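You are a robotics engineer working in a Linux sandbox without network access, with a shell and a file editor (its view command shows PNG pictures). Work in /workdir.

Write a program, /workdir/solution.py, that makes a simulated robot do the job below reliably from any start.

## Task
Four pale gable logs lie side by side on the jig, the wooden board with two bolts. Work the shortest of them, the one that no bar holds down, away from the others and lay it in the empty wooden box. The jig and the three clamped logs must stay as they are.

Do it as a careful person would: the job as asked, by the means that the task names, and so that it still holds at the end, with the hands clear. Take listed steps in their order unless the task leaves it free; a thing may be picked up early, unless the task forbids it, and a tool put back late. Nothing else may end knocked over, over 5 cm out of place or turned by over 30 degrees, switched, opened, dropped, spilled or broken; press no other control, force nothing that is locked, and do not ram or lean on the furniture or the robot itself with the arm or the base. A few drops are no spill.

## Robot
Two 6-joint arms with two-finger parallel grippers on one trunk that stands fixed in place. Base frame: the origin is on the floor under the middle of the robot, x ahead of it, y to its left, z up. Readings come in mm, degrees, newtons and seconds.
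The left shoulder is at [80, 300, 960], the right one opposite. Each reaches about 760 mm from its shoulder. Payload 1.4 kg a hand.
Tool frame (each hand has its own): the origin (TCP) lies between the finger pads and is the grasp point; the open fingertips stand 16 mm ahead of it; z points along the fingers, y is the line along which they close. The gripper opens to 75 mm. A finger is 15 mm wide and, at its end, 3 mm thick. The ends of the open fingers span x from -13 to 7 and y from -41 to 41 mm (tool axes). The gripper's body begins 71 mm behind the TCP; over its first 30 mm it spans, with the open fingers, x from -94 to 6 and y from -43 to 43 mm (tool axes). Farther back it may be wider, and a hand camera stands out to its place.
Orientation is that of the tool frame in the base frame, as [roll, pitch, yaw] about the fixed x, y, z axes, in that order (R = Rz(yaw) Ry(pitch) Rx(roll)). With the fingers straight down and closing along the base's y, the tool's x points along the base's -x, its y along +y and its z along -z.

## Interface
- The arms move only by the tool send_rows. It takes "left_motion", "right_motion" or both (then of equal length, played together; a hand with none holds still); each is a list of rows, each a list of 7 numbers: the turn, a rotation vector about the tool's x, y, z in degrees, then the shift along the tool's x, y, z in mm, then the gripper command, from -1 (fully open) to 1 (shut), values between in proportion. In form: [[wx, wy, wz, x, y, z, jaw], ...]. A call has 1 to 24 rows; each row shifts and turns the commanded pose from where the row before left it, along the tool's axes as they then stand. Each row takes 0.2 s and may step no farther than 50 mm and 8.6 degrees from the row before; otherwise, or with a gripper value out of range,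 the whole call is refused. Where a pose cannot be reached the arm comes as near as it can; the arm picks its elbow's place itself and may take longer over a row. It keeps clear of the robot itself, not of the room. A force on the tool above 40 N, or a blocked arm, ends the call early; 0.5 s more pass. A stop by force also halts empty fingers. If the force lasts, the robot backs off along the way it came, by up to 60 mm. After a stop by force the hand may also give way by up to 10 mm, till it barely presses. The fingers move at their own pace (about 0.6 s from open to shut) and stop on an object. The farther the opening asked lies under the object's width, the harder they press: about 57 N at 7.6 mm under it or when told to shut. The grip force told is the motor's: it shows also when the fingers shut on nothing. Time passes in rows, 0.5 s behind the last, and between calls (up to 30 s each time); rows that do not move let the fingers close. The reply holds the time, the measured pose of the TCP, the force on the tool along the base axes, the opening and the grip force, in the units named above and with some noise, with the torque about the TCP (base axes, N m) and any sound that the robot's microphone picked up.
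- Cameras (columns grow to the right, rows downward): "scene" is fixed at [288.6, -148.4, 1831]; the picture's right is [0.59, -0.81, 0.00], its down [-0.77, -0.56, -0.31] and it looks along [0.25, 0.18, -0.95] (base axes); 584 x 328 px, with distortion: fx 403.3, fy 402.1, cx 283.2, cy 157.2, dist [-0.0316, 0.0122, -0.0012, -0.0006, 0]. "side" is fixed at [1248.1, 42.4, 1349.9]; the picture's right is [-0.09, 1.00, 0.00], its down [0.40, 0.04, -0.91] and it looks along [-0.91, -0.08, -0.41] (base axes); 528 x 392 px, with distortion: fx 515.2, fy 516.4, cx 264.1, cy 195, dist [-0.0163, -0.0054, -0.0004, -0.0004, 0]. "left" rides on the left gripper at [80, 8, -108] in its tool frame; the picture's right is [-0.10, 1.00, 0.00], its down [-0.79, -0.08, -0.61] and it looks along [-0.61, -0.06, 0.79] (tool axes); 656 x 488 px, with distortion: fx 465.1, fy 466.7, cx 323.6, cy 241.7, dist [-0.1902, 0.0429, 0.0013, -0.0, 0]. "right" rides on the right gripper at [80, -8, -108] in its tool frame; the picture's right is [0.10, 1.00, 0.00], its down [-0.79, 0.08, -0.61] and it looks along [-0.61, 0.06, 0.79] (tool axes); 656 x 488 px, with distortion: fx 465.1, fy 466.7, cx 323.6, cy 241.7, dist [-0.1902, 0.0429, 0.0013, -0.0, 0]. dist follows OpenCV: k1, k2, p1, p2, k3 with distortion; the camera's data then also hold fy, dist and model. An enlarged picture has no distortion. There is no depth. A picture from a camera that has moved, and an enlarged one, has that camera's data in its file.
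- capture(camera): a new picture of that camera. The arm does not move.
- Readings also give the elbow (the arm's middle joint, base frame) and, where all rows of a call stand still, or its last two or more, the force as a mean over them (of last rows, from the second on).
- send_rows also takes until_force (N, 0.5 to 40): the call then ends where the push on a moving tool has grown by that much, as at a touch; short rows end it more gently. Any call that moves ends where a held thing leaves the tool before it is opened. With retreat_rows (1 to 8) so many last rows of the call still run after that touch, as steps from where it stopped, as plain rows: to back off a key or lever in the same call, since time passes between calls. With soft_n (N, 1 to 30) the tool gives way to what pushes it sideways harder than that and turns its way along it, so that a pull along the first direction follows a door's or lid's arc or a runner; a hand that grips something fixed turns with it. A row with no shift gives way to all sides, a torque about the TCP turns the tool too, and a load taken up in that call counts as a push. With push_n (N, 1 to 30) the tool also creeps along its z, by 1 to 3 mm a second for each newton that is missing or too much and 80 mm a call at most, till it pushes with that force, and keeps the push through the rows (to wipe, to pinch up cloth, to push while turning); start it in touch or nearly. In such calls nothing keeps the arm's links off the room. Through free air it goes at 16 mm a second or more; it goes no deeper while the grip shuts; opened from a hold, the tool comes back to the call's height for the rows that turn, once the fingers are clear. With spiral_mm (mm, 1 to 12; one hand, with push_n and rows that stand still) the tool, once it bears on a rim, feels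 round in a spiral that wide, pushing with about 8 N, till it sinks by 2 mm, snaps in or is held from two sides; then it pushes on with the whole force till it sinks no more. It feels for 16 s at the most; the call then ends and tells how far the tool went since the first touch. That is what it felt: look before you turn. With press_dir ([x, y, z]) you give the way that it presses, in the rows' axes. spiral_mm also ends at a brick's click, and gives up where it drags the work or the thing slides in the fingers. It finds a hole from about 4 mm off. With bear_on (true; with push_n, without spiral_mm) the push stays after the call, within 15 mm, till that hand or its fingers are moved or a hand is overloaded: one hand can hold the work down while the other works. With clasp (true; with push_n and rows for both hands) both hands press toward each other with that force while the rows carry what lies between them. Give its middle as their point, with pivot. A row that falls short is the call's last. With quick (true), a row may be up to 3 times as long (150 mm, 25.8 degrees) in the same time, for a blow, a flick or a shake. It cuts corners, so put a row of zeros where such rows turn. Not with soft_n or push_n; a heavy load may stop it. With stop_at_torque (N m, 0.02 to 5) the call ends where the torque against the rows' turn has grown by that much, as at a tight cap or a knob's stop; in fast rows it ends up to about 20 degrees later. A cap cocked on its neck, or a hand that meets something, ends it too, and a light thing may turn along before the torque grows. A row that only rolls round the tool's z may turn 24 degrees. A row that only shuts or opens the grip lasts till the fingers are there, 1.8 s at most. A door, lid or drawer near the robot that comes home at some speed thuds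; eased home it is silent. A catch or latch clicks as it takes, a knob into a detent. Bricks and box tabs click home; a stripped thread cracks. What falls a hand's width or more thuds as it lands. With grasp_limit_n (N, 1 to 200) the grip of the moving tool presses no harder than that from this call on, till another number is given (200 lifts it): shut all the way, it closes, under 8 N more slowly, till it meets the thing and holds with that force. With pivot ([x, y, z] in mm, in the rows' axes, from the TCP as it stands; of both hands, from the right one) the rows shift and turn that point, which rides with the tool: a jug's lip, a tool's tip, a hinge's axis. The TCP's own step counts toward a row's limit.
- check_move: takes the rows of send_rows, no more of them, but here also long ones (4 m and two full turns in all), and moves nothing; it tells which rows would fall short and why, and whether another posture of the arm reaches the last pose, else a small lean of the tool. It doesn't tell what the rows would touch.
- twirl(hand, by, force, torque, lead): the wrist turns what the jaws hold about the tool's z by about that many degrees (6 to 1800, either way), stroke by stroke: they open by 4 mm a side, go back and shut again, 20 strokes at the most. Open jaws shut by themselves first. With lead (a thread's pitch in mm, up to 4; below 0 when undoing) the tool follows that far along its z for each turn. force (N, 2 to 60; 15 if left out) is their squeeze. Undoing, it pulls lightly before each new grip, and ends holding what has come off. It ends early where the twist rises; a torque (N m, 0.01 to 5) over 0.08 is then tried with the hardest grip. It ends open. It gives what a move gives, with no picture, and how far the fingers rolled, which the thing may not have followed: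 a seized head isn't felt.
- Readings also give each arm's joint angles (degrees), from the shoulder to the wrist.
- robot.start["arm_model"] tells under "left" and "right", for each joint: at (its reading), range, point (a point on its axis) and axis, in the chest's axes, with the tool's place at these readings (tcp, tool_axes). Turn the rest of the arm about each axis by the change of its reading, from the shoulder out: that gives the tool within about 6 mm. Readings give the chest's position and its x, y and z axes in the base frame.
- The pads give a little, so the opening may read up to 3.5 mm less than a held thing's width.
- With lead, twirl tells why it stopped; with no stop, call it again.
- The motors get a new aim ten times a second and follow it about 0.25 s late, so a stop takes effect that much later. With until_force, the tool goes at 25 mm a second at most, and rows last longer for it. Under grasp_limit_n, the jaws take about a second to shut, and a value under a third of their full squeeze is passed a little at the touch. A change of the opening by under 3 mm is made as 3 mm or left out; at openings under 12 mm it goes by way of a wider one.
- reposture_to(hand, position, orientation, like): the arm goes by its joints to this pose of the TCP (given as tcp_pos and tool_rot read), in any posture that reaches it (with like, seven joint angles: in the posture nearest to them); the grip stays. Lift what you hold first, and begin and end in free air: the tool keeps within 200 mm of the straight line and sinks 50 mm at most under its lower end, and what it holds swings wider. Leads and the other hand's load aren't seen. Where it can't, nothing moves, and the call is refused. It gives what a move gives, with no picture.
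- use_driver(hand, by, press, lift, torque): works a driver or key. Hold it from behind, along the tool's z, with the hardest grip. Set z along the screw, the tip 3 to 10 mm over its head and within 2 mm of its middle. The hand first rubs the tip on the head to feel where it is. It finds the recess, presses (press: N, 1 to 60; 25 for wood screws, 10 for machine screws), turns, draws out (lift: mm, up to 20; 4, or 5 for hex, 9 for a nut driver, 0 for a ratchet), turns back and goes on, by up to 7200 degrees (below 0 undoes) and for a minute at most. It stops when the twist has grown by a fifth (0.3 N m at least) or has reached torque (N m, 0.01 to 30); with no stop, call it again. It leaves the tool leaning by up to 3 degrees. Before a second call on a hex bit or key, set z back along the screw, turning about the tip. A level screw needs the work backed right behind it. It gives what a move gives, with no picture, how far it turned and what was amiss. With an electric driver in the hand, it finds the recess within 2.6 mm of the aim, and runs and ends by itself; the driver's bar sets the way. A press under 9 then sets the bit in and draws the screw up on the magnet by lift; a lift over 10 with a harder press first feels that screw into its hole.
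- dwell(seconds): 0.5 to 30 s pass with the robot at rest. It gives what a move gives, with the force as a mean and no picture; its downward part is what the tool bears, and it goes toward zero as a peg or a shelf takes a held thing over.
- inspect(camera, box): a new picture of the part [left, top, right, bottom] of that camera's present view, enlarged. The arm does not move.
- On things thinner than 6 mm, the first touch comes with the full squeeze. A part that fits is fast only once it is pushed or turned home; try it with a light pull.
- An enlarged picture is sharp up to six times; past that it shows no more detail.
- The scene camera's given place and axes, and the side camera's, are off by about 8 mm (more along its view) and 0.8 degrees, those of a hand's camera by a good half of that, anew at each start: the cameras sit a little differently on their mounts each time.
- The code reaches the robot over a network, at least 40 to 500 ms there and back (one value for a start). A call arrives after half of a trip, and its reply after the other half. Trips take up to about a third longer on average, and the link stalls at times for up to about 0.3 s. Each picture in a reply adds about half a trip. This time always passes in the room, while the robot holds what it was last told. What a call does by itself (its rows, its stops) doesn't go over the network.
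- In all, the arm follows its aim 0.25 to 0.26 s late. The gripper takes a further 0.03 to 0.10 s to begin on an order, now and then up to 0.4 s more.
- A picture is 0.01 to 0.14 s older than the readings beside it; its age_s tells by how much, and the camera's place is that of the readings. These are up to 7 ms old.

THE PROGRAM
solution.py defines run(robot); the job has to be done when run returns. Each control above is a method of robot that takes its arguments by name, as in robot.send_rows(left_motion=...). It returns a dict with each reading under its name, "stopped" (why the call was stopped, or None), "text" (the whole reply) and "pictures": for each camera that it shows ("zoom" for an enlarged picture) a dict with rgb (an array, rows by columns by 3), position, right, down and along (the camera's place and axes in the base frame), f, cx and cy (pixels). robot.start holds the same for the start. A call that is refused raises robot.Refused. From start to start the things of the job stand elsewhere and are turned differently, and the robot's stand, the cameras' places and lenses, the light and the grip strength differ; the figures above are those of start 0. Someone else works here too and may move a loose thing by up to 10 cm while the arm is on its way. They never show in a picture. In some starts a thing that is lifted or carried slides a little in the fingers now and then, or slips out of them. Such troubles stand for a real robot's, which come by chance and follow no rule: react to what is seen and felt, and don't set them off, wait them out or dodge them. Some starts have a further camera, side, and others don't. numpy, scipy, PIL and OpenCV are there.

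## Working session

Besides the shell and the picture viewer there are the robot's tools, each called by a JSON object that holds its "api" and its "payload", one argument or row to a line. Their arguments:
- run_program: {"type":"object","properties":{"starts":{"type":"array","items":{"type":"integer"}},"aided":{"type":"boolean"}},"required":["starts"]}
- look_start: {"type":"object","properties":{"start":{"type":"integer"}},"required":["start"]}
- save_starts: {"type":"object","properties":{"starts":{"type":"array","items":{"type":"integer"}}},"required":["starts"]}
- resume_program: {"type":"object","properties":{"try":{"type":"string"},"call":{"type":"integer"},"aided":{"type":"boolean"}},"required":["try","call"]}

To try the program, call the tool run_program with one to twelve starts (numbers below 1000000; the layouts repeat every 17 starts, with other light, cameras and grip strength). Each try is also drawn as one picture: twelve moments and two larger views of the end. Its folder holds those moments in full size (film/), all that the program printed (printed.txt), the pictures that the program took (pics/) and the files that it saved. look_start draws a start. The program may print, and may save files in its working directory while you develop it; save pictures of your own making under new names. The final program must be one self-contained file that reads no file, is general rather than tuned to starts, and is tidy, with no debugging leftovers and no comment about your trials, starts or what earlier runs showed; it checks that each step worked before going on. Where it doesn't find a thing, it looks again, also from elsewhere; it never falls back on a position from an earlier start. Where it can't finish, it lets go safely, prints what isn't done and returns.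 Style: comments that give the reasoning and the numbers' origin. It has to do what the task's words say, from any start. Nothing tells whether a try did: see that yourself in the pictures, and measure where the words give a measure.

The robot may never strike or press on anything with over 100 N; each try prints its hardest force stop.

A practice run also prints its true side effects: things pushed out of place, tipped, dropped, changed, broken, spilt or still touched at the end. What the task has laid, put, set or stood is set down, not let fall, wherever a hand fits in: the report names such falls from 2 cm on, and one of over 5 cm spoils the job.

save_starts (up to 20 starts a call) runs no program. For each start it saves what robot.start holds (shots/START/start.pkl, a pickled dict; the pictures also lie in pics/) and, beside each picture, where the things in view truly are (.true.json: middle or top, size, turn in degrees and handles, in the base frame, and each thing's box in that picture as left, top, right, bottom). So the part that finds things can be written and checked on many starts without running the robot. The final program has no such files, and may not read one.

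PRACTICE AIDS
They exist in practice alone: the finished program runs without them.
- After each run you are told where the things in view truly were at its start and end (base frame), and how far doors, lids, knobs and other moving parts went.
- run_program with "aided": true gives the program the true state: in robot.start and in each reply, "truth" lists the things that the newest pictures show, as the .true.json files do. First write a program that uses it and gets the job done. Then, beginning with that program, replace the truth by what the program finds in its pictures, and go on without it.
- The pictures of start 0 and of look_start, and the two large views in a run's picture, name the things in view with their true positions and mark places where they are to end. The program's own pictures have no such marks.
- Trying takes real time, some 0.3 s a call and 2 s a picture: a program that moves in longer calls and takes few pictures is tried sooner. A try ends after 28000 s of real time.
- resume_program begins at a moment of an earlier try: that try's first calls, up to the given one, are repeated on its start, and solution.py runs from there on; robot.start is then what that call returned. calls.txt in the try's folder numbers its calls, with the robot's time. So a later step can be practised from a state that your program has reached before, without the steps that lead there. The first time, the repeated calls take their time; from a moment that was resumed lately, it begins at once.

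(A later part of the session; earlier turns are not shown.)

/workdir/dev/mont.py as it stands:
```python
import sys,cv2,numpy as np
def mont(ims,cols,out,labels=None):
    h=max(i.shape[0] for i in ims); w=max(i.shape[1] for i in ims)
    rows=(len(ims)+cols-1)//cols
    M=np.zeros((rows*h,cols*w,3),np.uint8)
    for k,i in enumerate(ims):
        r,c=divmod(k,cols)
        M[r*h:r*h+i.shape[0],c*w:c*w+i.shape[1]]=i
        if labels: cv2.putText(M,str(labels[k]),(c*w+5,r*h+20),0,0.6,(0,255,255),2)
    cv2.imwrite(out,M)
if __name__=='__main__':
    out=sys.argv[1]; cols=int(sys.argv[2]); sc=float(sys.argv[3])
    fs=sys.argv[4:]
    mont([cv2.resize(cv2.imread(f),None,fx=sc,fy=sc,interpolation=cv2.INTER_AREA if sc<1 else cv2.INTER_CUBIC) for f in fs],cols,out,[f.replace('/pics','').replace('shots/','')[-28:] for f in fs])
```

View /workdir/dev/m1.png

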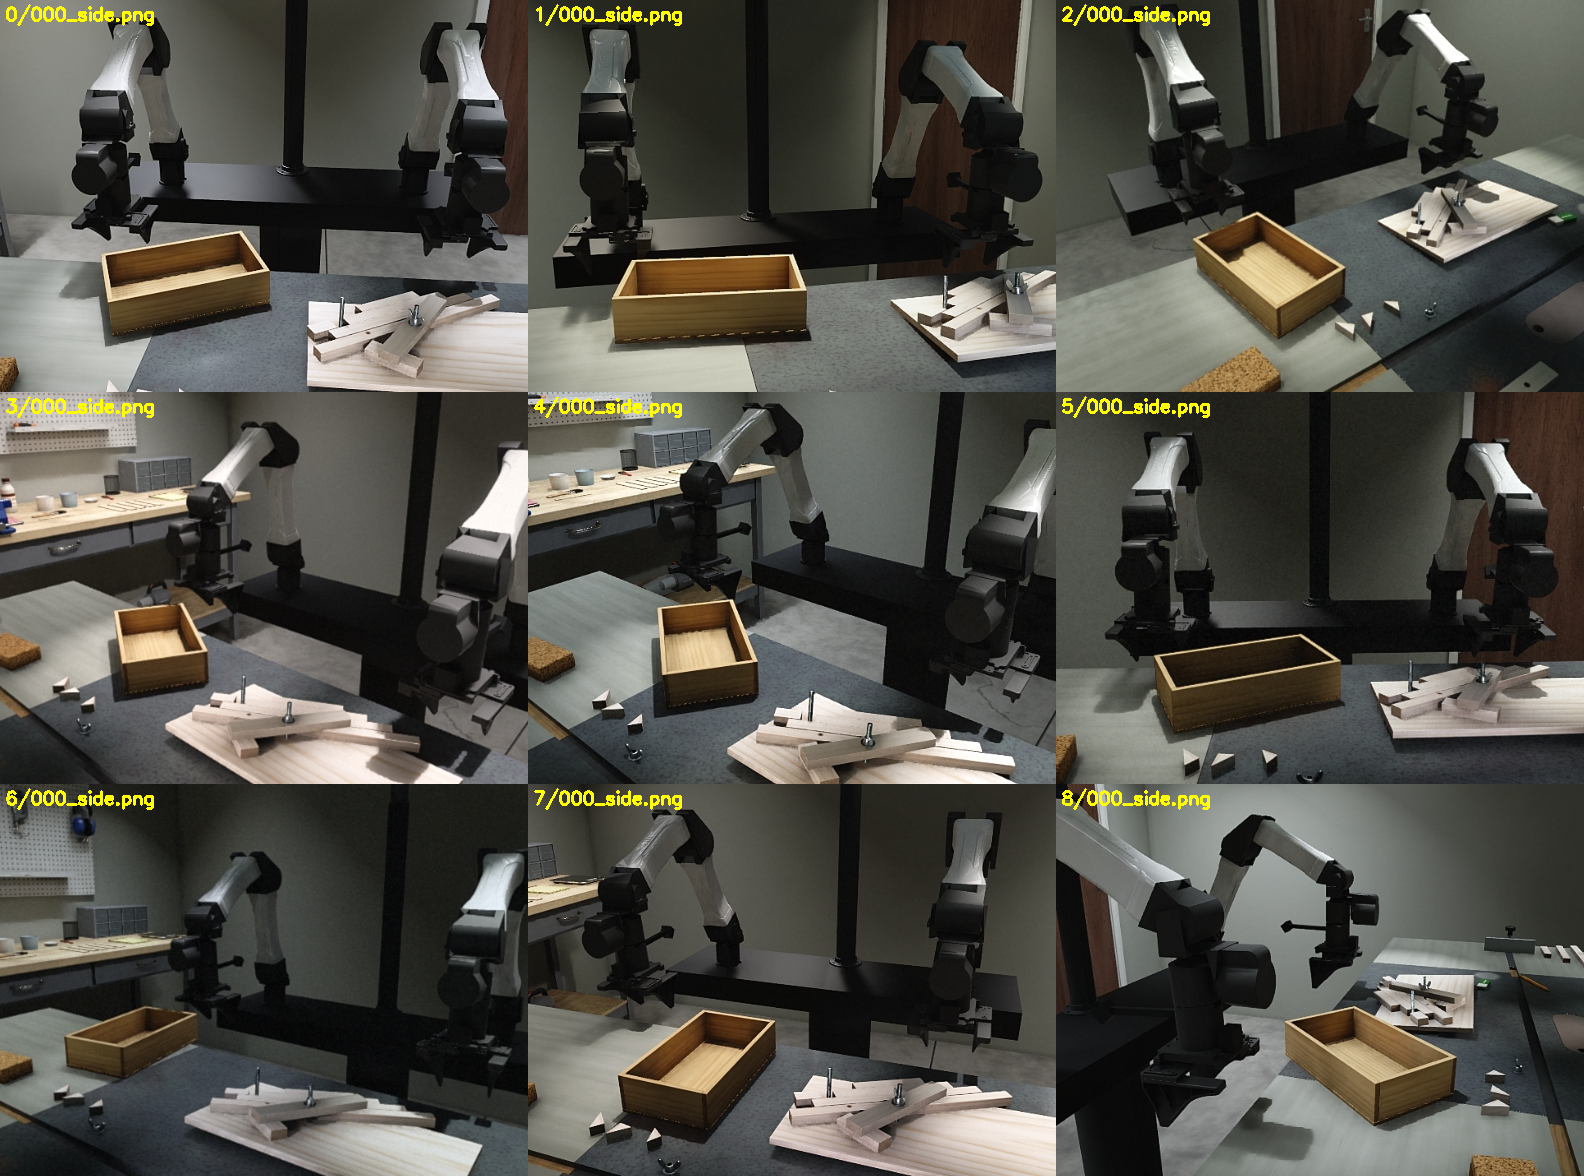

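```bash
cd /workdir; cat > dev/kin.py <<'E'
import numpy as np
from scipy.spatial.transform import Rotation as Rot
from scipy.optimize import least_squares
def rv(v): return Rot.from_rotvec(v).as_matrix()
class Kin:
    def __init__(s,start,side):
        m=start['arm_model'][side]
        s.idx=[i for i,r in enumerate(m['range']) if r[1]>r[0]]
        s.at=np.array(m['at'])[s.idx]; s.ax=np.array(m['axis'])[s.idx]; s.ax/=np.linalg.norm(s.ax,axis=1)[:,None]
        s.pt=np.array(m['point'])[s.idx]+start['chest position']
        s.rng=np.array(m['range'])[s.idx]
        s.p0=np.array(m['tcp'])+start['chest position']; s.R0=Rot.from_matrix(np.array(m['tool_axes']).T).as_matrix()
    def fk(s,q):
        R=np.eye(3); t=np.zeros(3)
        for a,p,d in zip(s.ax,s.pt,np.radians(q-s.at)):
            Ri=rv(a*d); t=t+R@(p-Ri@p); R=R@Ri
        return R@s.p0+t,R@s.R0
    def ik(s,p,R,q0=None):
        def f(q):
            a,B=s.fk(q); return np.r_[a-p,200*Rot.from_matrix(R.T@B).as_rotvec()]
        r=least_squares(f,s.at if q0 is None else q0,bounds=(s.rng[:,0],s.rng[:,1]))
        return r.x,np.linalg.norm(r.fun)
def tool(head,lean):
    h,l=np.radians([head,lean]); d=np.array([np.cos(h),np.sin(h),0])
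    z=d*np.sin(l)+np.array([0,0,-np.cos(l)]); x=-d*np.cos(l)+np.array([0,0,-np.sin(l)])
    return np.c_[x,np.cross(z,x),z]
E
cat > dev/t1.py <<'E'
import sys; sys.path.insert(0,'dev')
from kin import *
import pickle
d=pickle.load(open('shots/0/start.pkl','rb'))
np.set_printoptions(precision=0,suppress=True)
K=Kin(d,'left')
for p in [(586,121,890),(603,91,890),(586,221,890),(536,121,890),(536,221,890),(586,121,950)]:
  for head in (-60,-45,30):
    for lean in range(0,60,3):
        q,e=K.ik(np.array(p,float),tool(head,lean))
        if e<1 and q[2]<155: print(p,head,lean,q); break
K=Kin(d,'right')
for r in range(440,700,30):
    for lean in range(0,60,2):
        q,e=K.ik(np.array([60+r,-300,890.]),tool(0,lean))
        if e<1 and q[2]<155: print(r,lean,q); break
E
python3 dev/t1.py
```

```text
(586, 121, 890) -60 27 [ 16.  63.  29.  67.  72. -41.]
(586, 121, 890) -45 24 [ 17.  64.  27.  67.  79. -25.]
(586, 121, 890) 30 30 [ 22.  63.  31.  67. 113.  48.]
(603, 91, 890) -60 33 [ 17.  68.  22.  64.  68. -38.]
(603, 91, 890) -45 30 [ 19.  65.  26.  61.  77. -23.]
(603, 91, 890) 30 39 [ 27.  68.  24.  65. 122.  50.]
(586, 221, 890) -60 21 [  7.  65.  24.  77.  73. -51.]
(586, 221, 890) -45 18 [  8.  68.  19.  79.  79. -36.]
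(586, 221, 890) 30 18 [  9.  70.  14.  82. 101.  38.]
(536, 121, 890) -60 12 [ 21.  65.  25.  81.  83. -38.]
(536, 121, 890) -45 12 [ 21.  64.  27.  78.  85. -24.]
(536, 121, 890) 30 12 [20. 66. 22. 84. 99. 49.]
(536, 221, 890) -60 3 [ 13.  64.  27.  87.  88. -47.]
(536, 221, 890) -45 6 [ 11.  60.  34.  81.  87. -34.]
(536, 221, 890) 30 6 [ 8. 60. 35. 81. 94. 37.]
(586, 121, 950) -60 33 [ 15.  61.  21.  74.  67. -40.]
(586, 121, 950) -45 30 [ 17.  58.  27.  68.  76. -25.]
(586, 121, 950) 30 36 [ 24.  65.  14.  78. 118.  48.]
440 0 [ 0. 53. 47. 79. 90.  0.]
470 2 [ 0. 65. 25. 88. 90.  0.]
500 10 [ 0. 63. 28. 79. 90.  0.]
530 16 [ 0. 69. 17. 78. 90.  0.]
560 24 [ 0. 63. 30. 63. 90.  0.]
590 30 [ 0. 66. 25. 59. 90. -0.]
620 36 [ 0. 73. 14. 57. 90. -0.]
650 44 [ 0. 68. 28. 40. 90. -0.]
680 52 [ 0. 69. 31. 28. 90. -0.]
```

```bash
cd /workdir; cat > dev/base.py <<'E'
import numpy as np, cv2, pickle
from scipy.spatial.transform import Rotation as Rot
from scipy.optimize import least_squares
np.set_printoptions(precision=1,suppress=True)
def rv(v): return Rot.from_rotvec(v).as_matrix()
def tool(head,lean):
    h,l=np.radians([head,lean]); d=np.array([np.cos(h),np.sin(h),0])
    z=d*np.sin(l)+np.array([0,0,-np.cos(l)]); x=-d*np.cos(l)+np.array([0,0,-np.sin(l)])
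    return np.c_[x,np.cross(z,x),z]
def proj(c,P):
    P=np.atleast_2d(P)-c['position']; x=P@c['right']/(P@c['along']); y=P@c['down']/(P@c['along'])
    k=c.get('dist',np.zeros(5)); r2=x*x+y*y; s=1+k[0]*r2+k[1]*r2*r2
    return np.c_[c['cx']+c['f']*(x*s+2*k[2]*x*y+k[3]*(r2+2*x*x)),c['cy']+c.get('fy',c['f'])*(y*s+k[2]*(r2+2*y*y)+2*k[3]*x*y)]
class Arm:
    def __init__(s,robot,side):
        s.r=robot; s.side=side; s.rep=robot.start; s.p,s.R=s.read(); s.jaw=-1
    def read(s):
        return np.array(s.rep[s.side+'_tcp_pos']),Rot.from_euler('xyz',s.rep[s.side+'_tool_rot'],degrees=True).as_matrix()
    def go(s,p,R=None,step=35,jaw=None,hold=0,**kw):
        p=np.array(p,float); R=s.R if R is None else R
        if jaw is not None: s.jaw=jaw
        w=Rot.from_matrix(s.R.T@R).as_rotvec()
        n=int(max(1,np.ceil(np.linalg.norm(p-s.p)/step),np.ceil(np.degrees(np.linalg.norm(w))/7)))
        rows=[]; Rc=s.R
        for i in range(n):
            rows.append([*np.degrees(w/n),*(Rc.T@(p-s.p)/n),s.jaw]); Rc=Rc@rv(w/n)
        rows+=[[0,0,0,0,0,0,s.jaw]]*hold
        rows=[[float(v) for v in r] for r in rows]
        for i in range(0,len(rows),24):
            s.rep=s.r.send_rows(**{s.side+'_motion':rows[i:i+24]},**kw)
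        s.p,s.R=p,R
        a,B=s.read()
        print(s.side,'cmd',p,'err',a-p,np.degrees(Rot.from_matrix(B@R.T).as_rotvec()),'F',s.rep[s.side+'_force'],'w',s.rep[s.side+'_width'],s.rep['stopped'],list(s.rep['pictures']),s.rep['time_s'])
        return s.rep
N=[0]
def keep(rep,name):
    N[0]+=1
    pickle.dump(rep,open(f'rep_{N[0]:02d}_{name}.pkl','wb')); return rep
def truth(rep,name):
    t=rep['truth']
    if isinstance(t,dict): t=t['things']
    return [a for a in t if a['name']==name and 'centre' in a][0]
E
cat dev/base.py > solution.py; cat >> solution.py <<'E'
def run(robot):
    st=robot.start
    L=Arm(robot,'left')
    c=np.array(truth(st,'shortest gable log')['centre'])
    L.go(L.p+[-20,0,130])
    print(L.rep['text'])
    u,v=proj(st['pictures']['scene'],c+[50,20,0])[0]
    r=keep(robot.inspect(camera='scene',box=[int(u-90),int(v-65),int(u+90),int(v+65)]),'scene')
    print(r['text'],{k:(v if k!='rgb' else v.shape) for k,v in r['pictures']['zoom'].items()})
    u,v=proj(st['pictures']['scene'],c)[0]
    keep(robot.inspect(camera='scene',box=[int(u-48),int(v-27),int(u+48),int(v+27)]),'scene')
    for head,back,z in [(-14,150,1000),(-60,100,980),(30,100,980)]:
        R=tool(head,0); h=np.radians(head)
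        p=c-back*np.array([np.cos(h),np.sin(h),0]); p[2]=z
        a=p[:2]-[60,300]; n=np.linalg.norm(a)
        if n>420: p[:2]=[60,300]+a*420/n
        L.go(p,R,hold=2)
        r=keep(robot.capture(camera='left'),'left')
        u,v=proj(r['pictures']['left'],c)[0]
        u=np.clip(u,165,490); v=np.clip(v,125,360)
        r=keep(robot.inspect(camera='left',box=[int(u-160),int(v-120),int(u+160),int(v+120)]),'leftz')
        print({k:(v if k!='rgb' else v.shape) for k,v in r['pictures']['zoom'].items()})
    for j in (1,0,-0.5):
        L.go(L.p,jaw=j,hold=4); keep(robot.capture(camera='left'),'left')
    keep(robot.inspect(camera='side',box=[300,80,528,300]),'side')
    print(L.rep['text'])
E
```

```text
(no output)
```

{"api": "run_program", "payload": {
  "starts": [0],
  "aided": true
}}

```text
start 0: the program ran to its end; ended at 16 s after 19 calls; force stops 0; side effects: none; picture: runs/002_start0/film.png
truly, at the start (base frame, mm): shortest gable log middle [586.0, 171.0, 887.0], turned -60.0 degrees; kit box top [563.0, -148.0, 875.0], turned 116.0 degrees; kit box middle [563.0, -148.0, 900.0], turned 116.0 degrees; short gable log middle [602.0, 181.0, 888.0], turned -60.0 degrees; long gable log middle [619.0, 191.0, 890.0], turned -60.0 degrees; longest gable log middle [636.0, 201.0, 891.0], turned -60.0 degrees; long hold-down bar middle [659.0, 197.0, 906.0], turned -33.0 degrees; small parts jig middle [667.0, 230.0, 905.0], turned -90.0 degrees; left wing nut middle [661.0, 195.0, 921.0], turned -90.0 degrees; heel block middle [717.0, 161.0, 897.0], turned -120.0 degrees; heel block middle [665.0, 71.0, 893.0], turned -60.0 degrees; eraser middle [785.0, 390.0, 876.0], turned -102.0 degrees; sanding block middle [800.0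, -370.0, 885.0], turned -82.0 degrees; pine offcut middle [791.0, -190.0, 877.0], turned -133.0 degrees; pine offcut middle [800.0, -145.0, 877.0], turned -9.0 degrees; pine offcut middle [794.0, -100.0, 877.0], turned -125.0 degrees
truly, at the end (base frame, mm): shortest gable log middle [586.0, 171.0, 887.0], turned -60.0 degrees; kit box top [563.0, -148.0, 875.0], turned 116.0 degrees; short gable log middle [602.0, 181.0, 888.0], turned -60.0 degrees; long gable log middle [619.0, 191.0, 890.0], turned -60.0 degrees; kit box middle [563.0, -148.0, 900.0], turned 116.0 degrees; longest gable log middle [636.0, 201.0, 891.0], turned -60.0 degrees; left wing nut middle [661.0, 195.0, 921.0], turned -90.0 degrees; long hold-down bar middle [659.0, 197.0, 906.0], turned -33.0 degrees; small parts jig middle [667.0, 230.0, 905.0], turned -90.0 degrees; heel block middle [665.0, 71.0, 893.0], turned -60.0 degrees; heel block middle [717.0, 161.0, 897.0], turned -120.0 degrees; sanding block middle [800.0, -370.0, 885.0], turned -82.0 degrees; pine offcut middle [791.0, -190.0, 877.0], turned -133.0 degrees; eraser middle [785.0, 390.0, 876.0], turned -102.0 degrees; pine offcut middle [800.0, -145.0, 877.0], turned -9.0 degrees; pine offcut middle [794.0, -100.0, 877.0], turned -125.0 degrees

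chest position: [-0.1, -0.0, 960.0]
chest axes: [[1.0, 0.0, 0.0], [0.0, 1.0, 0.0], [0.0, 0.0, 1.0]]
2.50 times; it has an f, cx and cy of its own {'position': array([ 288.6, -148.4, 1831. ]), 'right': array([ 0.6, -0.8,  0. ]), 'down': array([-0.8, -0.6, -0.3]), 'along': array([ 0.2,  0.2, -1. ]), 'f': 1008.1, 'cx': 362.7, 'cy': 325.0, 'age_s': 0.107, 'rgb': (327, 584, 3)}
left cmd [ 440.5  207.3 1000. ] err [-34.7  49.1   5.5] [ 0.  -0.9  7.1] F [-3.4, 0.7, -2.1] w 75.0 None [] 2.8
{'position': array([ 325.5,  272.4, 1111.8]), 'right': array([0.2, 1. , 0. ]), 'down': array([ 0.8, -0.2,  0.6]), 'along': array([ 0.6, -0.1, -0.8]), 'f': 871.0, 'cx': 454.3, 'cy': 40.7, 'age_s': 0.042, 'rgb': (489, 656, 3)}
left cmd [478.3 262.7 980. ] err [-39.2  51.7  10.6] [ 0.1 -0.9  7.1] F [-1.1, -0.9, 0.4] w 75.0 None [] 5.5
{'position': array([ 395.1,  381.5, 1097.7]), 'right': array([0.9, 0.5, 0. ]), 'down': array([ 0.4, -0.7,  0.6]), 'along': array([ 0.3, -0.5, -0.8]), 'f': 858.2, 'cx': 189.9, 'cy': 3.5, 'age_s': 0.04, 'rgb': (489, 656, 3)}
left cmd [449.  141.5 980. ] err [-23.3  51.2   1.8] [-0. -0.  7.] F [5.2, -0.7, 2.3] w 75.0 None [] 9.3
{'position': array([ 357.2,  149.7, 1089.4]), 'right': array([-0.5,  0.9,  0. ]), 'down': array([0.7, 0.4, 0.6]), 'along': array([ 0.5,  0.3, -0.8]), 'f': 834.8, 'cx': 653.2, 'cy': 116.1, 'age_s': 0.025, 'rgb': (489, 656, 3)}
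left cmd [449.  141.5 980. ] err [-23.7  51.1   2.3] [-0. -0.  7.] F [5.6, -1.0, 0.9] w 0.0 None [] 11.5
left cmd [449.  141.5 980. ] err [-23.8  50.9   2.2] [ 0.1 -0.   7. ] F [2.1, -0.6, 0.2] w 38.1 None [] 13.4
left cmd [449.  141.5 980. ] err [-23.3  50.9   2.1] [ 0.2 -0.1  7. ] F [5.3, -0.4, 2.1] w 56.0 None [] 15.4
time_s: 15.4
left_tcp_pos: [425.7, 192.4, 982.1]
left_tool_rot: [179.9, 0.2, -143.0]
left_force: [5.3, -0.4, 2.1]
left_mean force: [5.52, -0.62, 1.83]
left_moment: [-0.02, 0.04, -0.02]
left_width: 56.0
left_grasp_force: 0.1
left_joint angles: [11.5, 31.8, 0.0, 63.2, 84.9, 90.1, 48.5]
left_elbow: [216.1, 267.9, 1183.8]
right_tcp_pos: [397.4, -299.2, 884.5]
right_tool_rot: [-179.6, 0.1, -179.4]
right_force: [0.5, -0.1, 0.2]
right_mean force: [0.21, -0.06, -0.26]
right_moment: [0.03, 0.0, -0.02]
right_width: 75.0
right_grasp_force: 0.1
right_joint angles: [0.4, 26.8, 0.0, 93.3, 59.8, 90.4, -0.2]
right_elbow: [198.9, -298.9, 1195.9]
left joints allow a turn about the tool's z of: [170.0, -70.0]
chest position: [-0.1, -0.0, 960.0]
chest axes: [[1.0, 0.0, 0.0], [0.0, 1.0, 0.0], [0.0, 0.0, 1.0]]
```

```bash
cd /workdir/runs/002_start0; ls . pics; cat printed.txt | head -60; cat calls.txt
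```

```text
.:
calls.txt
film
film.png
pics
printed.txt
rep_01_scene.pkl
rep_02_scene.pkl
rep_03_left.pkl
rep_04_leftz.pkl
rep_05_left.pkl
rep_06_leftz.pkl
rep_07_left.pkl
rep_08_leftz.pkl
rep_09_left.pkl
rep_10_left.pkl
rep_11_left.pkl
rep_12_side.pkl
solution.py

pics:
000_left.json
000_left.png
000_right.json
000_right.png
000_scene.json
000_scene.png
000_side.json
000_side.png
002_zoom.json
002_zoom.png
003_zoom.json
003_zoom.png
005_left.json
005_left.png
006_zoom.json
006_zoom.png
009_left.json
009_left.png
010_zoom.json
010_zoom.png
012_left.json
012_left.png
013_zoom.json
013_zoom.png
016_left.json
016_left.png
018_left.json
018_left.png
020_left.json
020_left.png
021_zoom.json
021_zoom.png
left cmd [ 377.5  302.8 1015.1] err [ 0.5  0.7 -6.4] [-0.   0.9  0.2] F [-0.6, 0.1, -1.8] w 75.0 None [] 1.4
time_s: 1.4
left_tcp_pos: [378.0, 303.5, 1008.7]
left_tool_rot: [179.7, -0.7, -179.8]
left_force: [-0.6, 0.1, -1.8]
left_moment: [0.01, -0.04, 0.01]
left_width: 75.0
left_grasp_force: 0.0
left_joint angles: [-0.4, 21.4, 0.0, 72.6, 86.7, 90.3, -0.3]
left_elbow: [175.9, 300.9, 1206.1]
right_tcp_pos: [397.4, -299.1, 884.5]
right_tool_rot: [-179.6, 0.1, -179.4]
right_force: [0.4, 1.7, -0.6]
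right_moment: [-0.02, 0.0, -0.01]
right_width: 75.0
right_grasp_force: 0.0
right_joint angles: [0.4, 26.8, 0.0, 93.3, 59.8, 90.4, -0.2]
right_elbow: [198.9, -298.9, 1195.9]
left joints allow a turn about the tool's z of: [120.0, -120.0]
chest position: [-0.1, -0.0, 960.0]
chest axes: [[1.0, 0.0, 0.0], [0.0, 1.0, 0.0], [0.0, 0.0, 1.0]]
2.50 times; it has an f, cx and cy of its own {'position': array([ 288.6, -148.4, 1831. ]), 'right': array([ 0.6, -0.8,  0. ]), 'down': array([-0.8, -0.6, -0.3]), 'along': array([ 0.2,  0.2, -1. ]), 'f': 1008.1, 'cx': 362.7, 'cy': 325.0, 'age_s': 0.107, 'rgb': (327, 584, 3)}
left cmd [ 440.5  207.3 1000. ] err [-34.7  49.1   5.5] [ 0.  -0.9  7.1] F [-3.4, 0.7, -2.1] w 75.0 None [] 2.8
{'position': array([ 325.5,  272.4, 1111.8]), 'right': array([0.2, 1. , 0. ]), 'down': array([ 0.8, -0.2,  0.6]), 'along': array([ 0.6, -0.1, -0.8]), 'f': 871.0, 'cx': 454.3, 'cy': 40.7, 'age_s': 0.042, 'rgb': (489, 656, 3)}
left cmd [478.3 262.7 980. ] err [-39.2  51.7  10.6] [ 0.1 -0.9  7.1] F [-1.1, -0.9, 0.4] w 75.0 None [] 5.5
{'position': array([ 395.1,  381.5, 1097.7]), 'right': array([0.9, 0.5, 0. ]), 'down': array([ 0.4, -0.7,  0.6]), 'along': array([ 0.3, -0.5, -0.8]), 'f': 858.2, 'cx': 189.9, 'cy': 3.5, 'age_s': 0.04, 'rgb': (489, 656, 3)}
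left cmd [449.  141.5 980. ] err [-23.3  51.2   1.8] [-0. -0.  7.] F [5.2, -0.7, 2.3] w 75.0 None [] 9.3
{'position': array([ 357.2,  149.7, 1089.4]), 'right': array([-0.5,  0.9,  0. ]), 'down': array([0.7, 0.4, 0.6]), 'along': array([ 0.5,  0.3, -0.8]), 'f': 834.8, 'cx': 653.2, 'cy': 116.1, 'age_s': 0.025, 'rgb': (489, 656, 3)}
left cmd [449.  141.5 980. ] err [-23.7  51.1   2.3] [-0. -0.  7.] F [5.6, -1.0, 0.9] w 0.0 None [] 11.5
left cmd [449.  141.5 980. ] err [-23.8  50.9   2.2] [ 0.1 -0.   7. ] F [2.1, -0.6, 0.2] w 38.1 None [] 13.4
left cmd [449.  141.5 980. ] err [-23.3  50.9   2.1] [ 0.2 -0.1  7. ] F [5.3, -0.4, 2.1] w 56.0 None [] 15.4
time_s: 15.4
left_tcp_pos: [425.7, 192.4, 982.1]
left_tool_rot: [179.9, 0.2, -143.0]
left_force: [5.3, -0.4, 2.1]
left_mean force: [5.52, -0.62, 1.83]
left_moment: [-0.02, 0.04, -0.02]
left_width: 56.0
left_grasp_force: 0.1
left_joint angles: [11.5, 31.8, 0.0, 63.2, 84.9, 90.1, 48.5]
left_elbow: [216.1, 267.9, 1183.8]
right_tcp_pos: [397.4, -299.2, 884.5]
right_tool_rot: [-179.6, 0.1, -179.4]
right_force: [0.5, -0.1, 0.2]
right_mean force: [0.21, -0.06, -0.26]
right_moment: [0.03, 0.0, -0.02]
right_width: 75.0
right_grasp_force: 0.1
right_joint angles: [0.4, 26.8, 0.0, 93.3, 59.8, 90.4, -0.2]
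right_elbow: [198.9, -298.9, 1195.9]
left joints allow a turn about the tool's z of: [170.0, -70.0]
chest position: [-0.1, -0.0, 960.0]
chest axes: [[1.0, 0.0, 0.0], [0.0, 1.0, 0.0], [0.0, 0.0, 1.0]]
1 1.4 s send_rows
2 1.5 s inspect
3 1.6 s inspect
4 2.8 s send_rows
5 2.9 s capture
6 3.0 s inspect
7 5.5 s send_rows
8 5.5 s capture
9 5.7 s inspect
10 9.3 s send_rows
11 9.4 s capture
12 9.5 s inspect
13 11.5 s send_rows
14 11.6 s capture
15 13.4 s send_rows
16 13.5 s capture
17 15.4 s send_rows
18 15.4 s capture
19 15.6 s inspect
```

View /workdir/runs/002_start0/film.png

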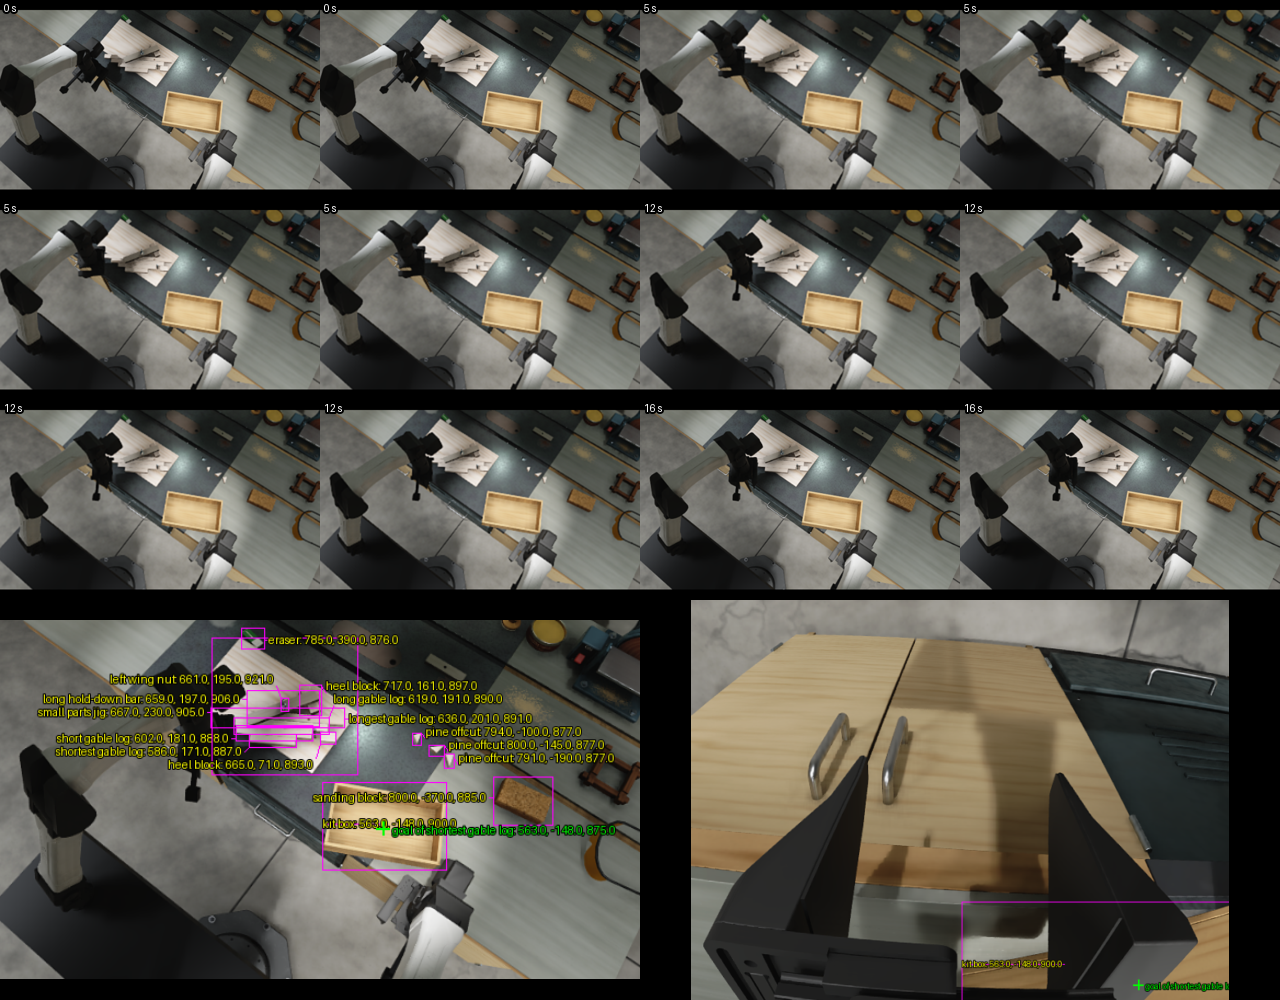

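```bash
cd /workdir; R=runs/002_start0/pics; python3 dev/mont.py dev/m1.png 3 1 $R/002_zoom.png $R/003_zoom.png $R/021_zoom.png $R/005_left.png $R/009_left.png $R/012_left.png $R/006_zoom.png $R/010_zoom.png $R/013_zoom.png; python3 dev/mont.py dev/m2.png 3 1 $R/016_left.png $R/018_left.png $R/020_left.png
```

```text
(no output)
```

View /workdir/dev/m1.png

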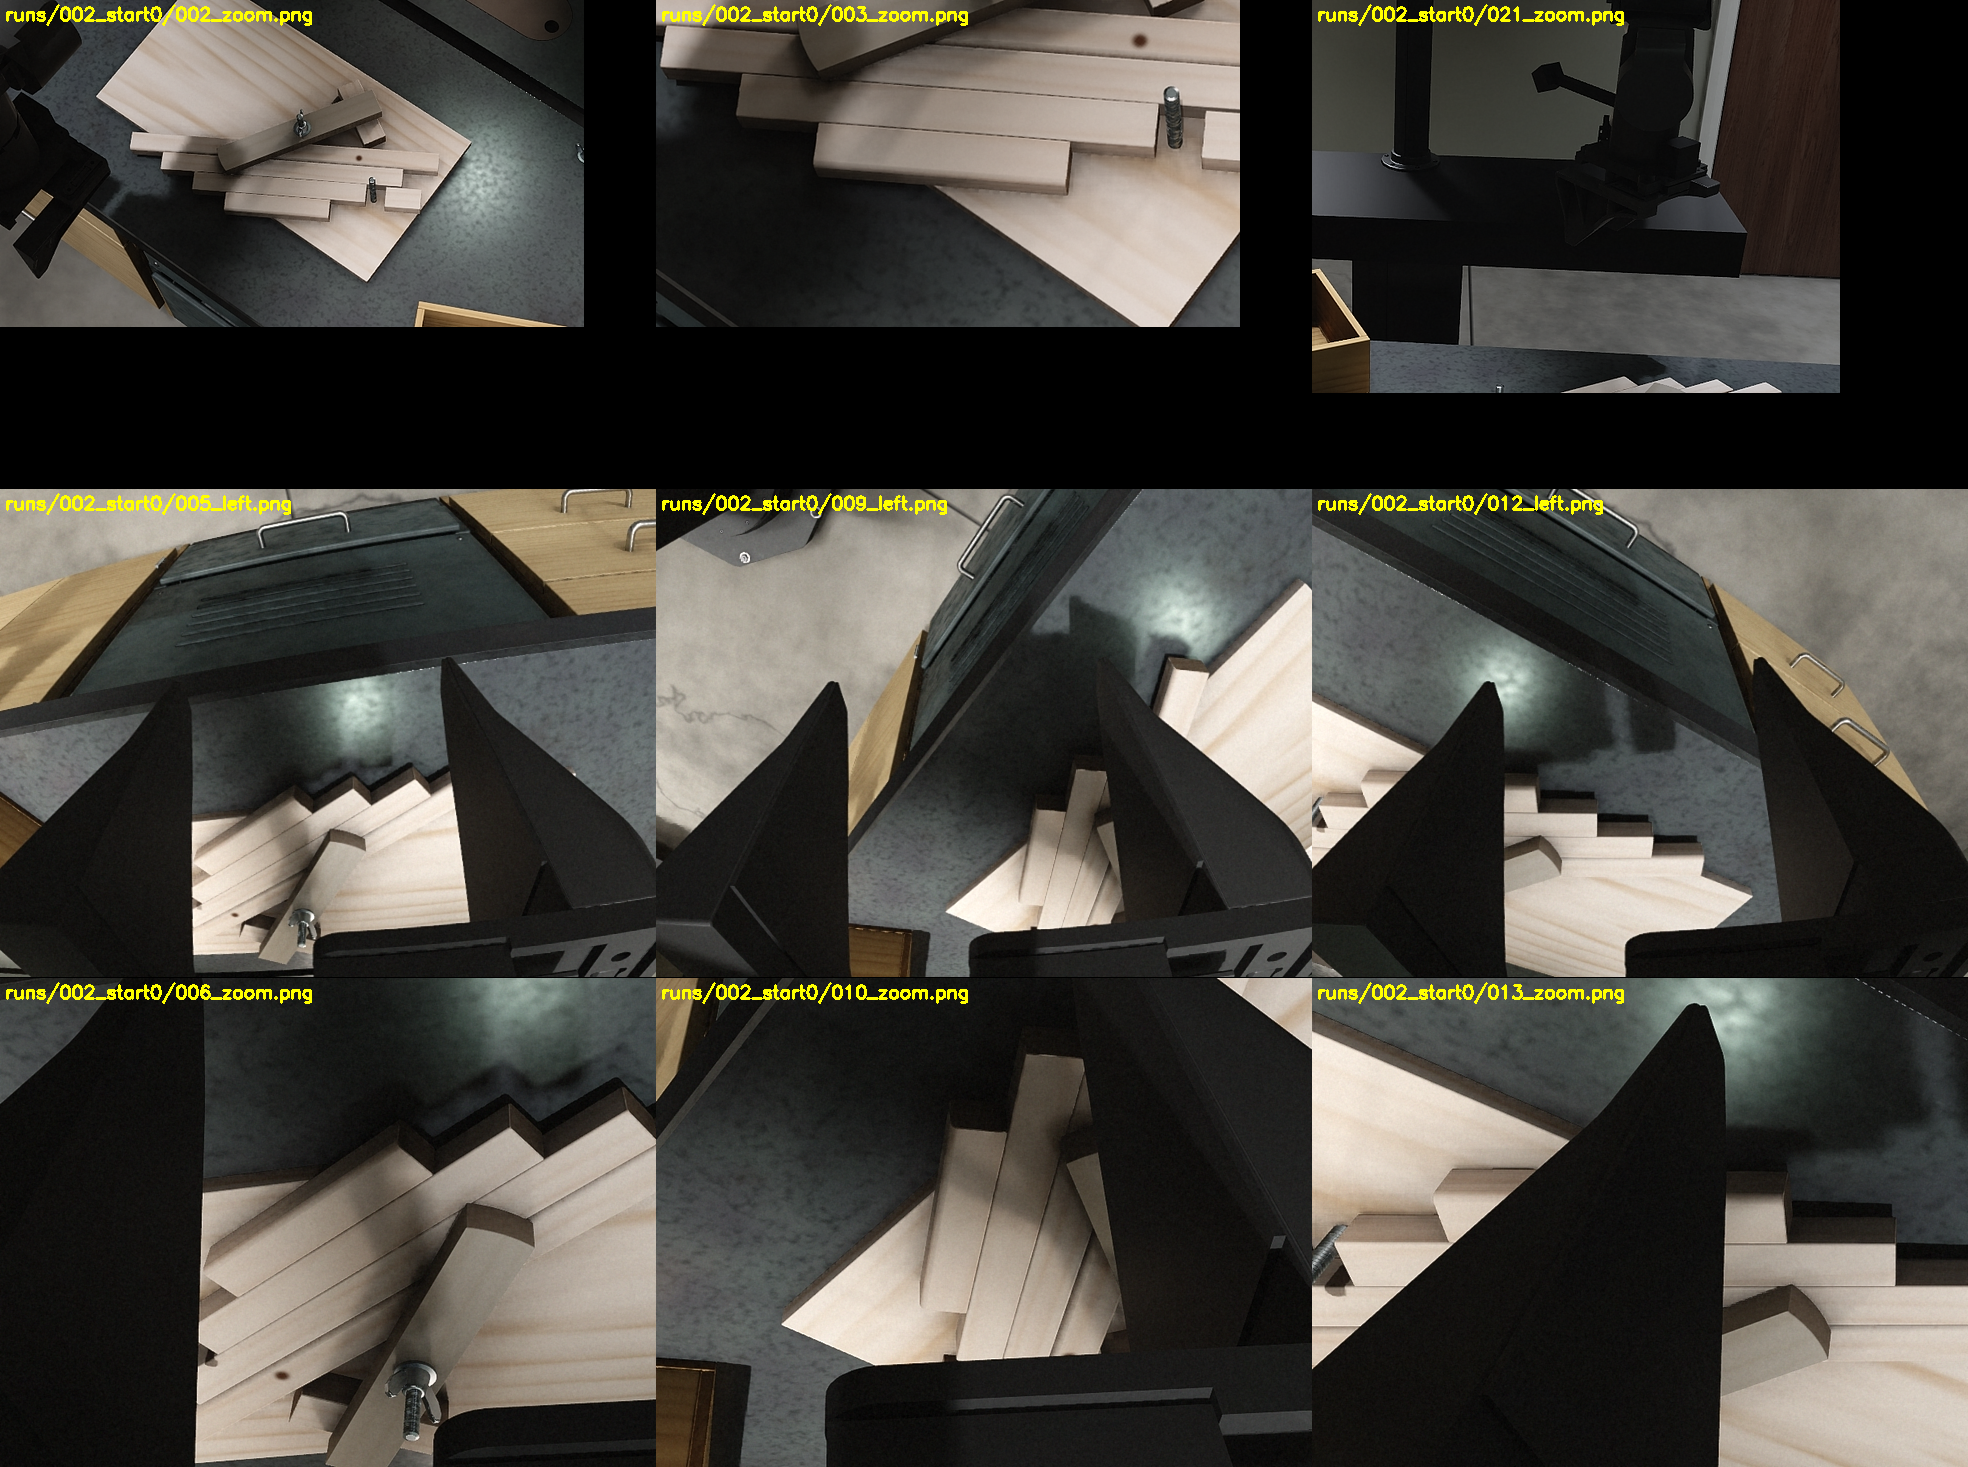

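View /workdir/dev/m2.png

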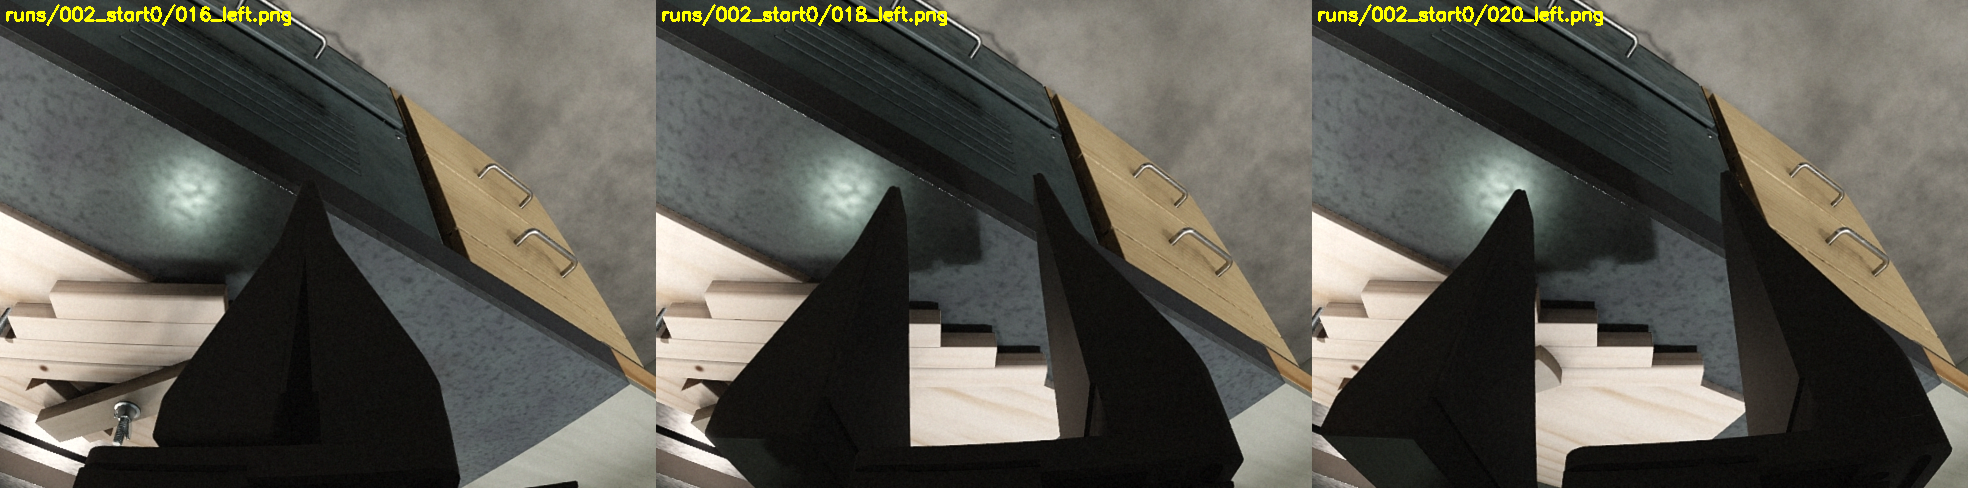

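```bash
cd /workdir; cat > dev/base.py <<'E'
import numpy as np, cv2, pickle
from scipy.spatial.transform import Rotation as Rot
from scipy.optimize import least_squares
np.set_printoptions(precision=1,suppress=True)
def rv(v): return Rot.from_rotvec(v).as_matrix()
def tool(head,lean):
    h,l=np.radians([head,lean]); d=np.array([np.cos(h),np.sin(h),0])
    z=d*np.sin(l)+np.array([0,0,-np.cos(l)]); x=-d*np.cos(l)+np.array([0,0,-np.sin(l)])
    return np.c_[x,np.cross(z,x),z]
def proj(c,P):
    P=np.atleast_2d(P)-c['position']; x=P@c['right']/(P@c['along']); y=P@c['down']/(P@c['along'])
    k=c.get('dist',np.zeros(5)); r2=x*x+y*y; s=1+k[0]*r2+k[1]*r2*r2
    return np.c_[c['cx']+c['f']*(x*s+2*k[2]*x*y+k[3]*(r2+2*x*x)),c['cy']+c.get('fy',c['f'])*(y*s+k[2]*(r2+2*y*y)+2*k[3]*x*y)]
class Arm:
    def __init__(s,robot,side):
        s.r=robot; s.side=side; s.rep=robot.start; s.jaw=-1
    def read(s):
        return np.array(s.rep[s.side+'_tcp_pos']),Rot.from_euler('xyz',s.rep[s.side+'_tool_rot'],degrees=True).as_matrix()
    def go(s,p,R=None,step=35,jaw=None,hold=0,**kw):
        p0,R0=s.read()
        p=np.array(p,float); R=R0 if R is None else R
        if jaw is not None: s.jaw=jaw
        w=Rot.from_matrix(R0.T@R).as_rotvec()
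        n=int(max(1,np.ceil(np.linalg.norm(p-p0)/step),np.ceil(np.degrees(np.linalg.norm(w))/7)))
        rows=[]; Rc=R0
        for i in range(n):
            rows.append([*np.degrees(w/n),*(Rc.T@(p-p0)/n),s.jaw]); Rc=Rc@rv(w/n)
        rows+=[[0,0,0,0,0,0,s.jaw]]*hold
        rows=[[float(v) for v in r] for r in rows]
        for i in range(0,len(rows),24):
            s.rep=s.r.send_rows(**{s.side+'_motion':rows[i:i+24]},**kw)
        a,B=s.read()
        print(s.side,'to',p,'at',a,'err',a-p,np.degrees(Rot.from_matrix(B@R.T).as_rotvec()),'F',s.rep[s.side+'_force'],'w',s.rep[s.side+'_width'],s.rep['stopped'],s.rep['time_s'],s.rep[s.side+'_joint angles'])
        for l in s.rep['text'].split('\n'):
            if not l.startswith(('left','right','time_s','chest')): print('   TEXT',l)
        return s.rep
    def by(s,d,**kw): return s.go(s.read()[0]+d,**kw)
N=[0]
def keep(rep,name):
    N[0]+=1
    pickle.dump(rep,open(f'rep_{N[0]:02d}_{name}.pkl','wb')); return rep
def truth(rep,name):
    t=rep['truth']
    if isinstance(t,dict): t=t['things']
    return [a for a in t if a['name']==name and 'centre' in a][0]
def zoom(robot,cam,P,half,name='z'):
    c=robot.start['pictures'][cam]; u,v=proj(c,P)[0]; h,w=c['rgb'].shape[:2]; hv=half*h/w
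    u=np.clip(u,half,w-half); v=np.clip(v,hv,h-hv)
    return keep(robot.inspect(camera=cam,box=[int(u-half),int(v-hv),int(u+half),int(v+hv)]),name)
E
cat dev/base.py > solution.py; cat >> solution.py <<'E'
def run(robot):
    st=robot.start
    L=Arm(robot,'left'); Rr=Arm(robot,'right')
    c=np.array(truth(st,'shortest gable log')['centre'])
    Rr.go([400,-300,1000],tool(0,15))
    for head,lean,jaw in [(90,20,-1),(90,20,1),(0,20,1),(0,20,-1),(0,85,-1),(0,85,0)]:
        p=[430,-130,1020] if lean<80 else [600,-130,1120]
        Rr.go(p,tool(head,lean),jaw=jaw,hold=3)
        a,B=Rr.read()
        zoom(robot,'side',a-90*B[:,2]-10*B[:,0],100)
        zoom(robot,'scene',a-90*B[:,2]-10*B[:,0],130)
    Rr.go([380,-330,1000],tool(0,15))
    L.go([400,300,990],tool(0,15))
    ax=np.array([.5,-.866,.04]); top=c+20*ax+[0,0,7]
    R=tool(-60,27)
    tip=lambda: L.read()[0]+L.read()[1]@[5,0,16]
    p=top-R@[5,0,16]
    L.go(p+[-20,35,60],R); keep(robot.capture(camera='left'),'left')
    L.go(p+[0,0,25],R); L.go(p+[0,0,25],R); keep(robot.capture(camera='left'),'left')
    L.by([0,0,0],jaw=1,hold=4); keep(robot.capture(camera='left'),'left')
    L.go(p+[0,0,12],R)
    for i in range(10):
        L.by([0,0,-3],hold=2); print('   tip',tip(),L.rep['left_mean force'])
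        if L.rep['left_mean force'][2]>10: break
    keep(robot.capture(camera='left'),'left')
    zoom(robot,'side',top,50)
    for i in range(4):
        L.by([0,-12,0],step=4,hold=2); print('   tip',tip(),L.rep['left_mean force'])
    keep(robot.capture(camera='left'),'left')
    L.by([0,0,45],step=10)
    L.by([0,0,0],jaw=-1,hold=4); keep(robot.capture(camera='left'),'left')
    L.go([380,330,1000],tool(0,15))
    zoom(robot,'scene',top,60)
E
```

```text
(no output)
```

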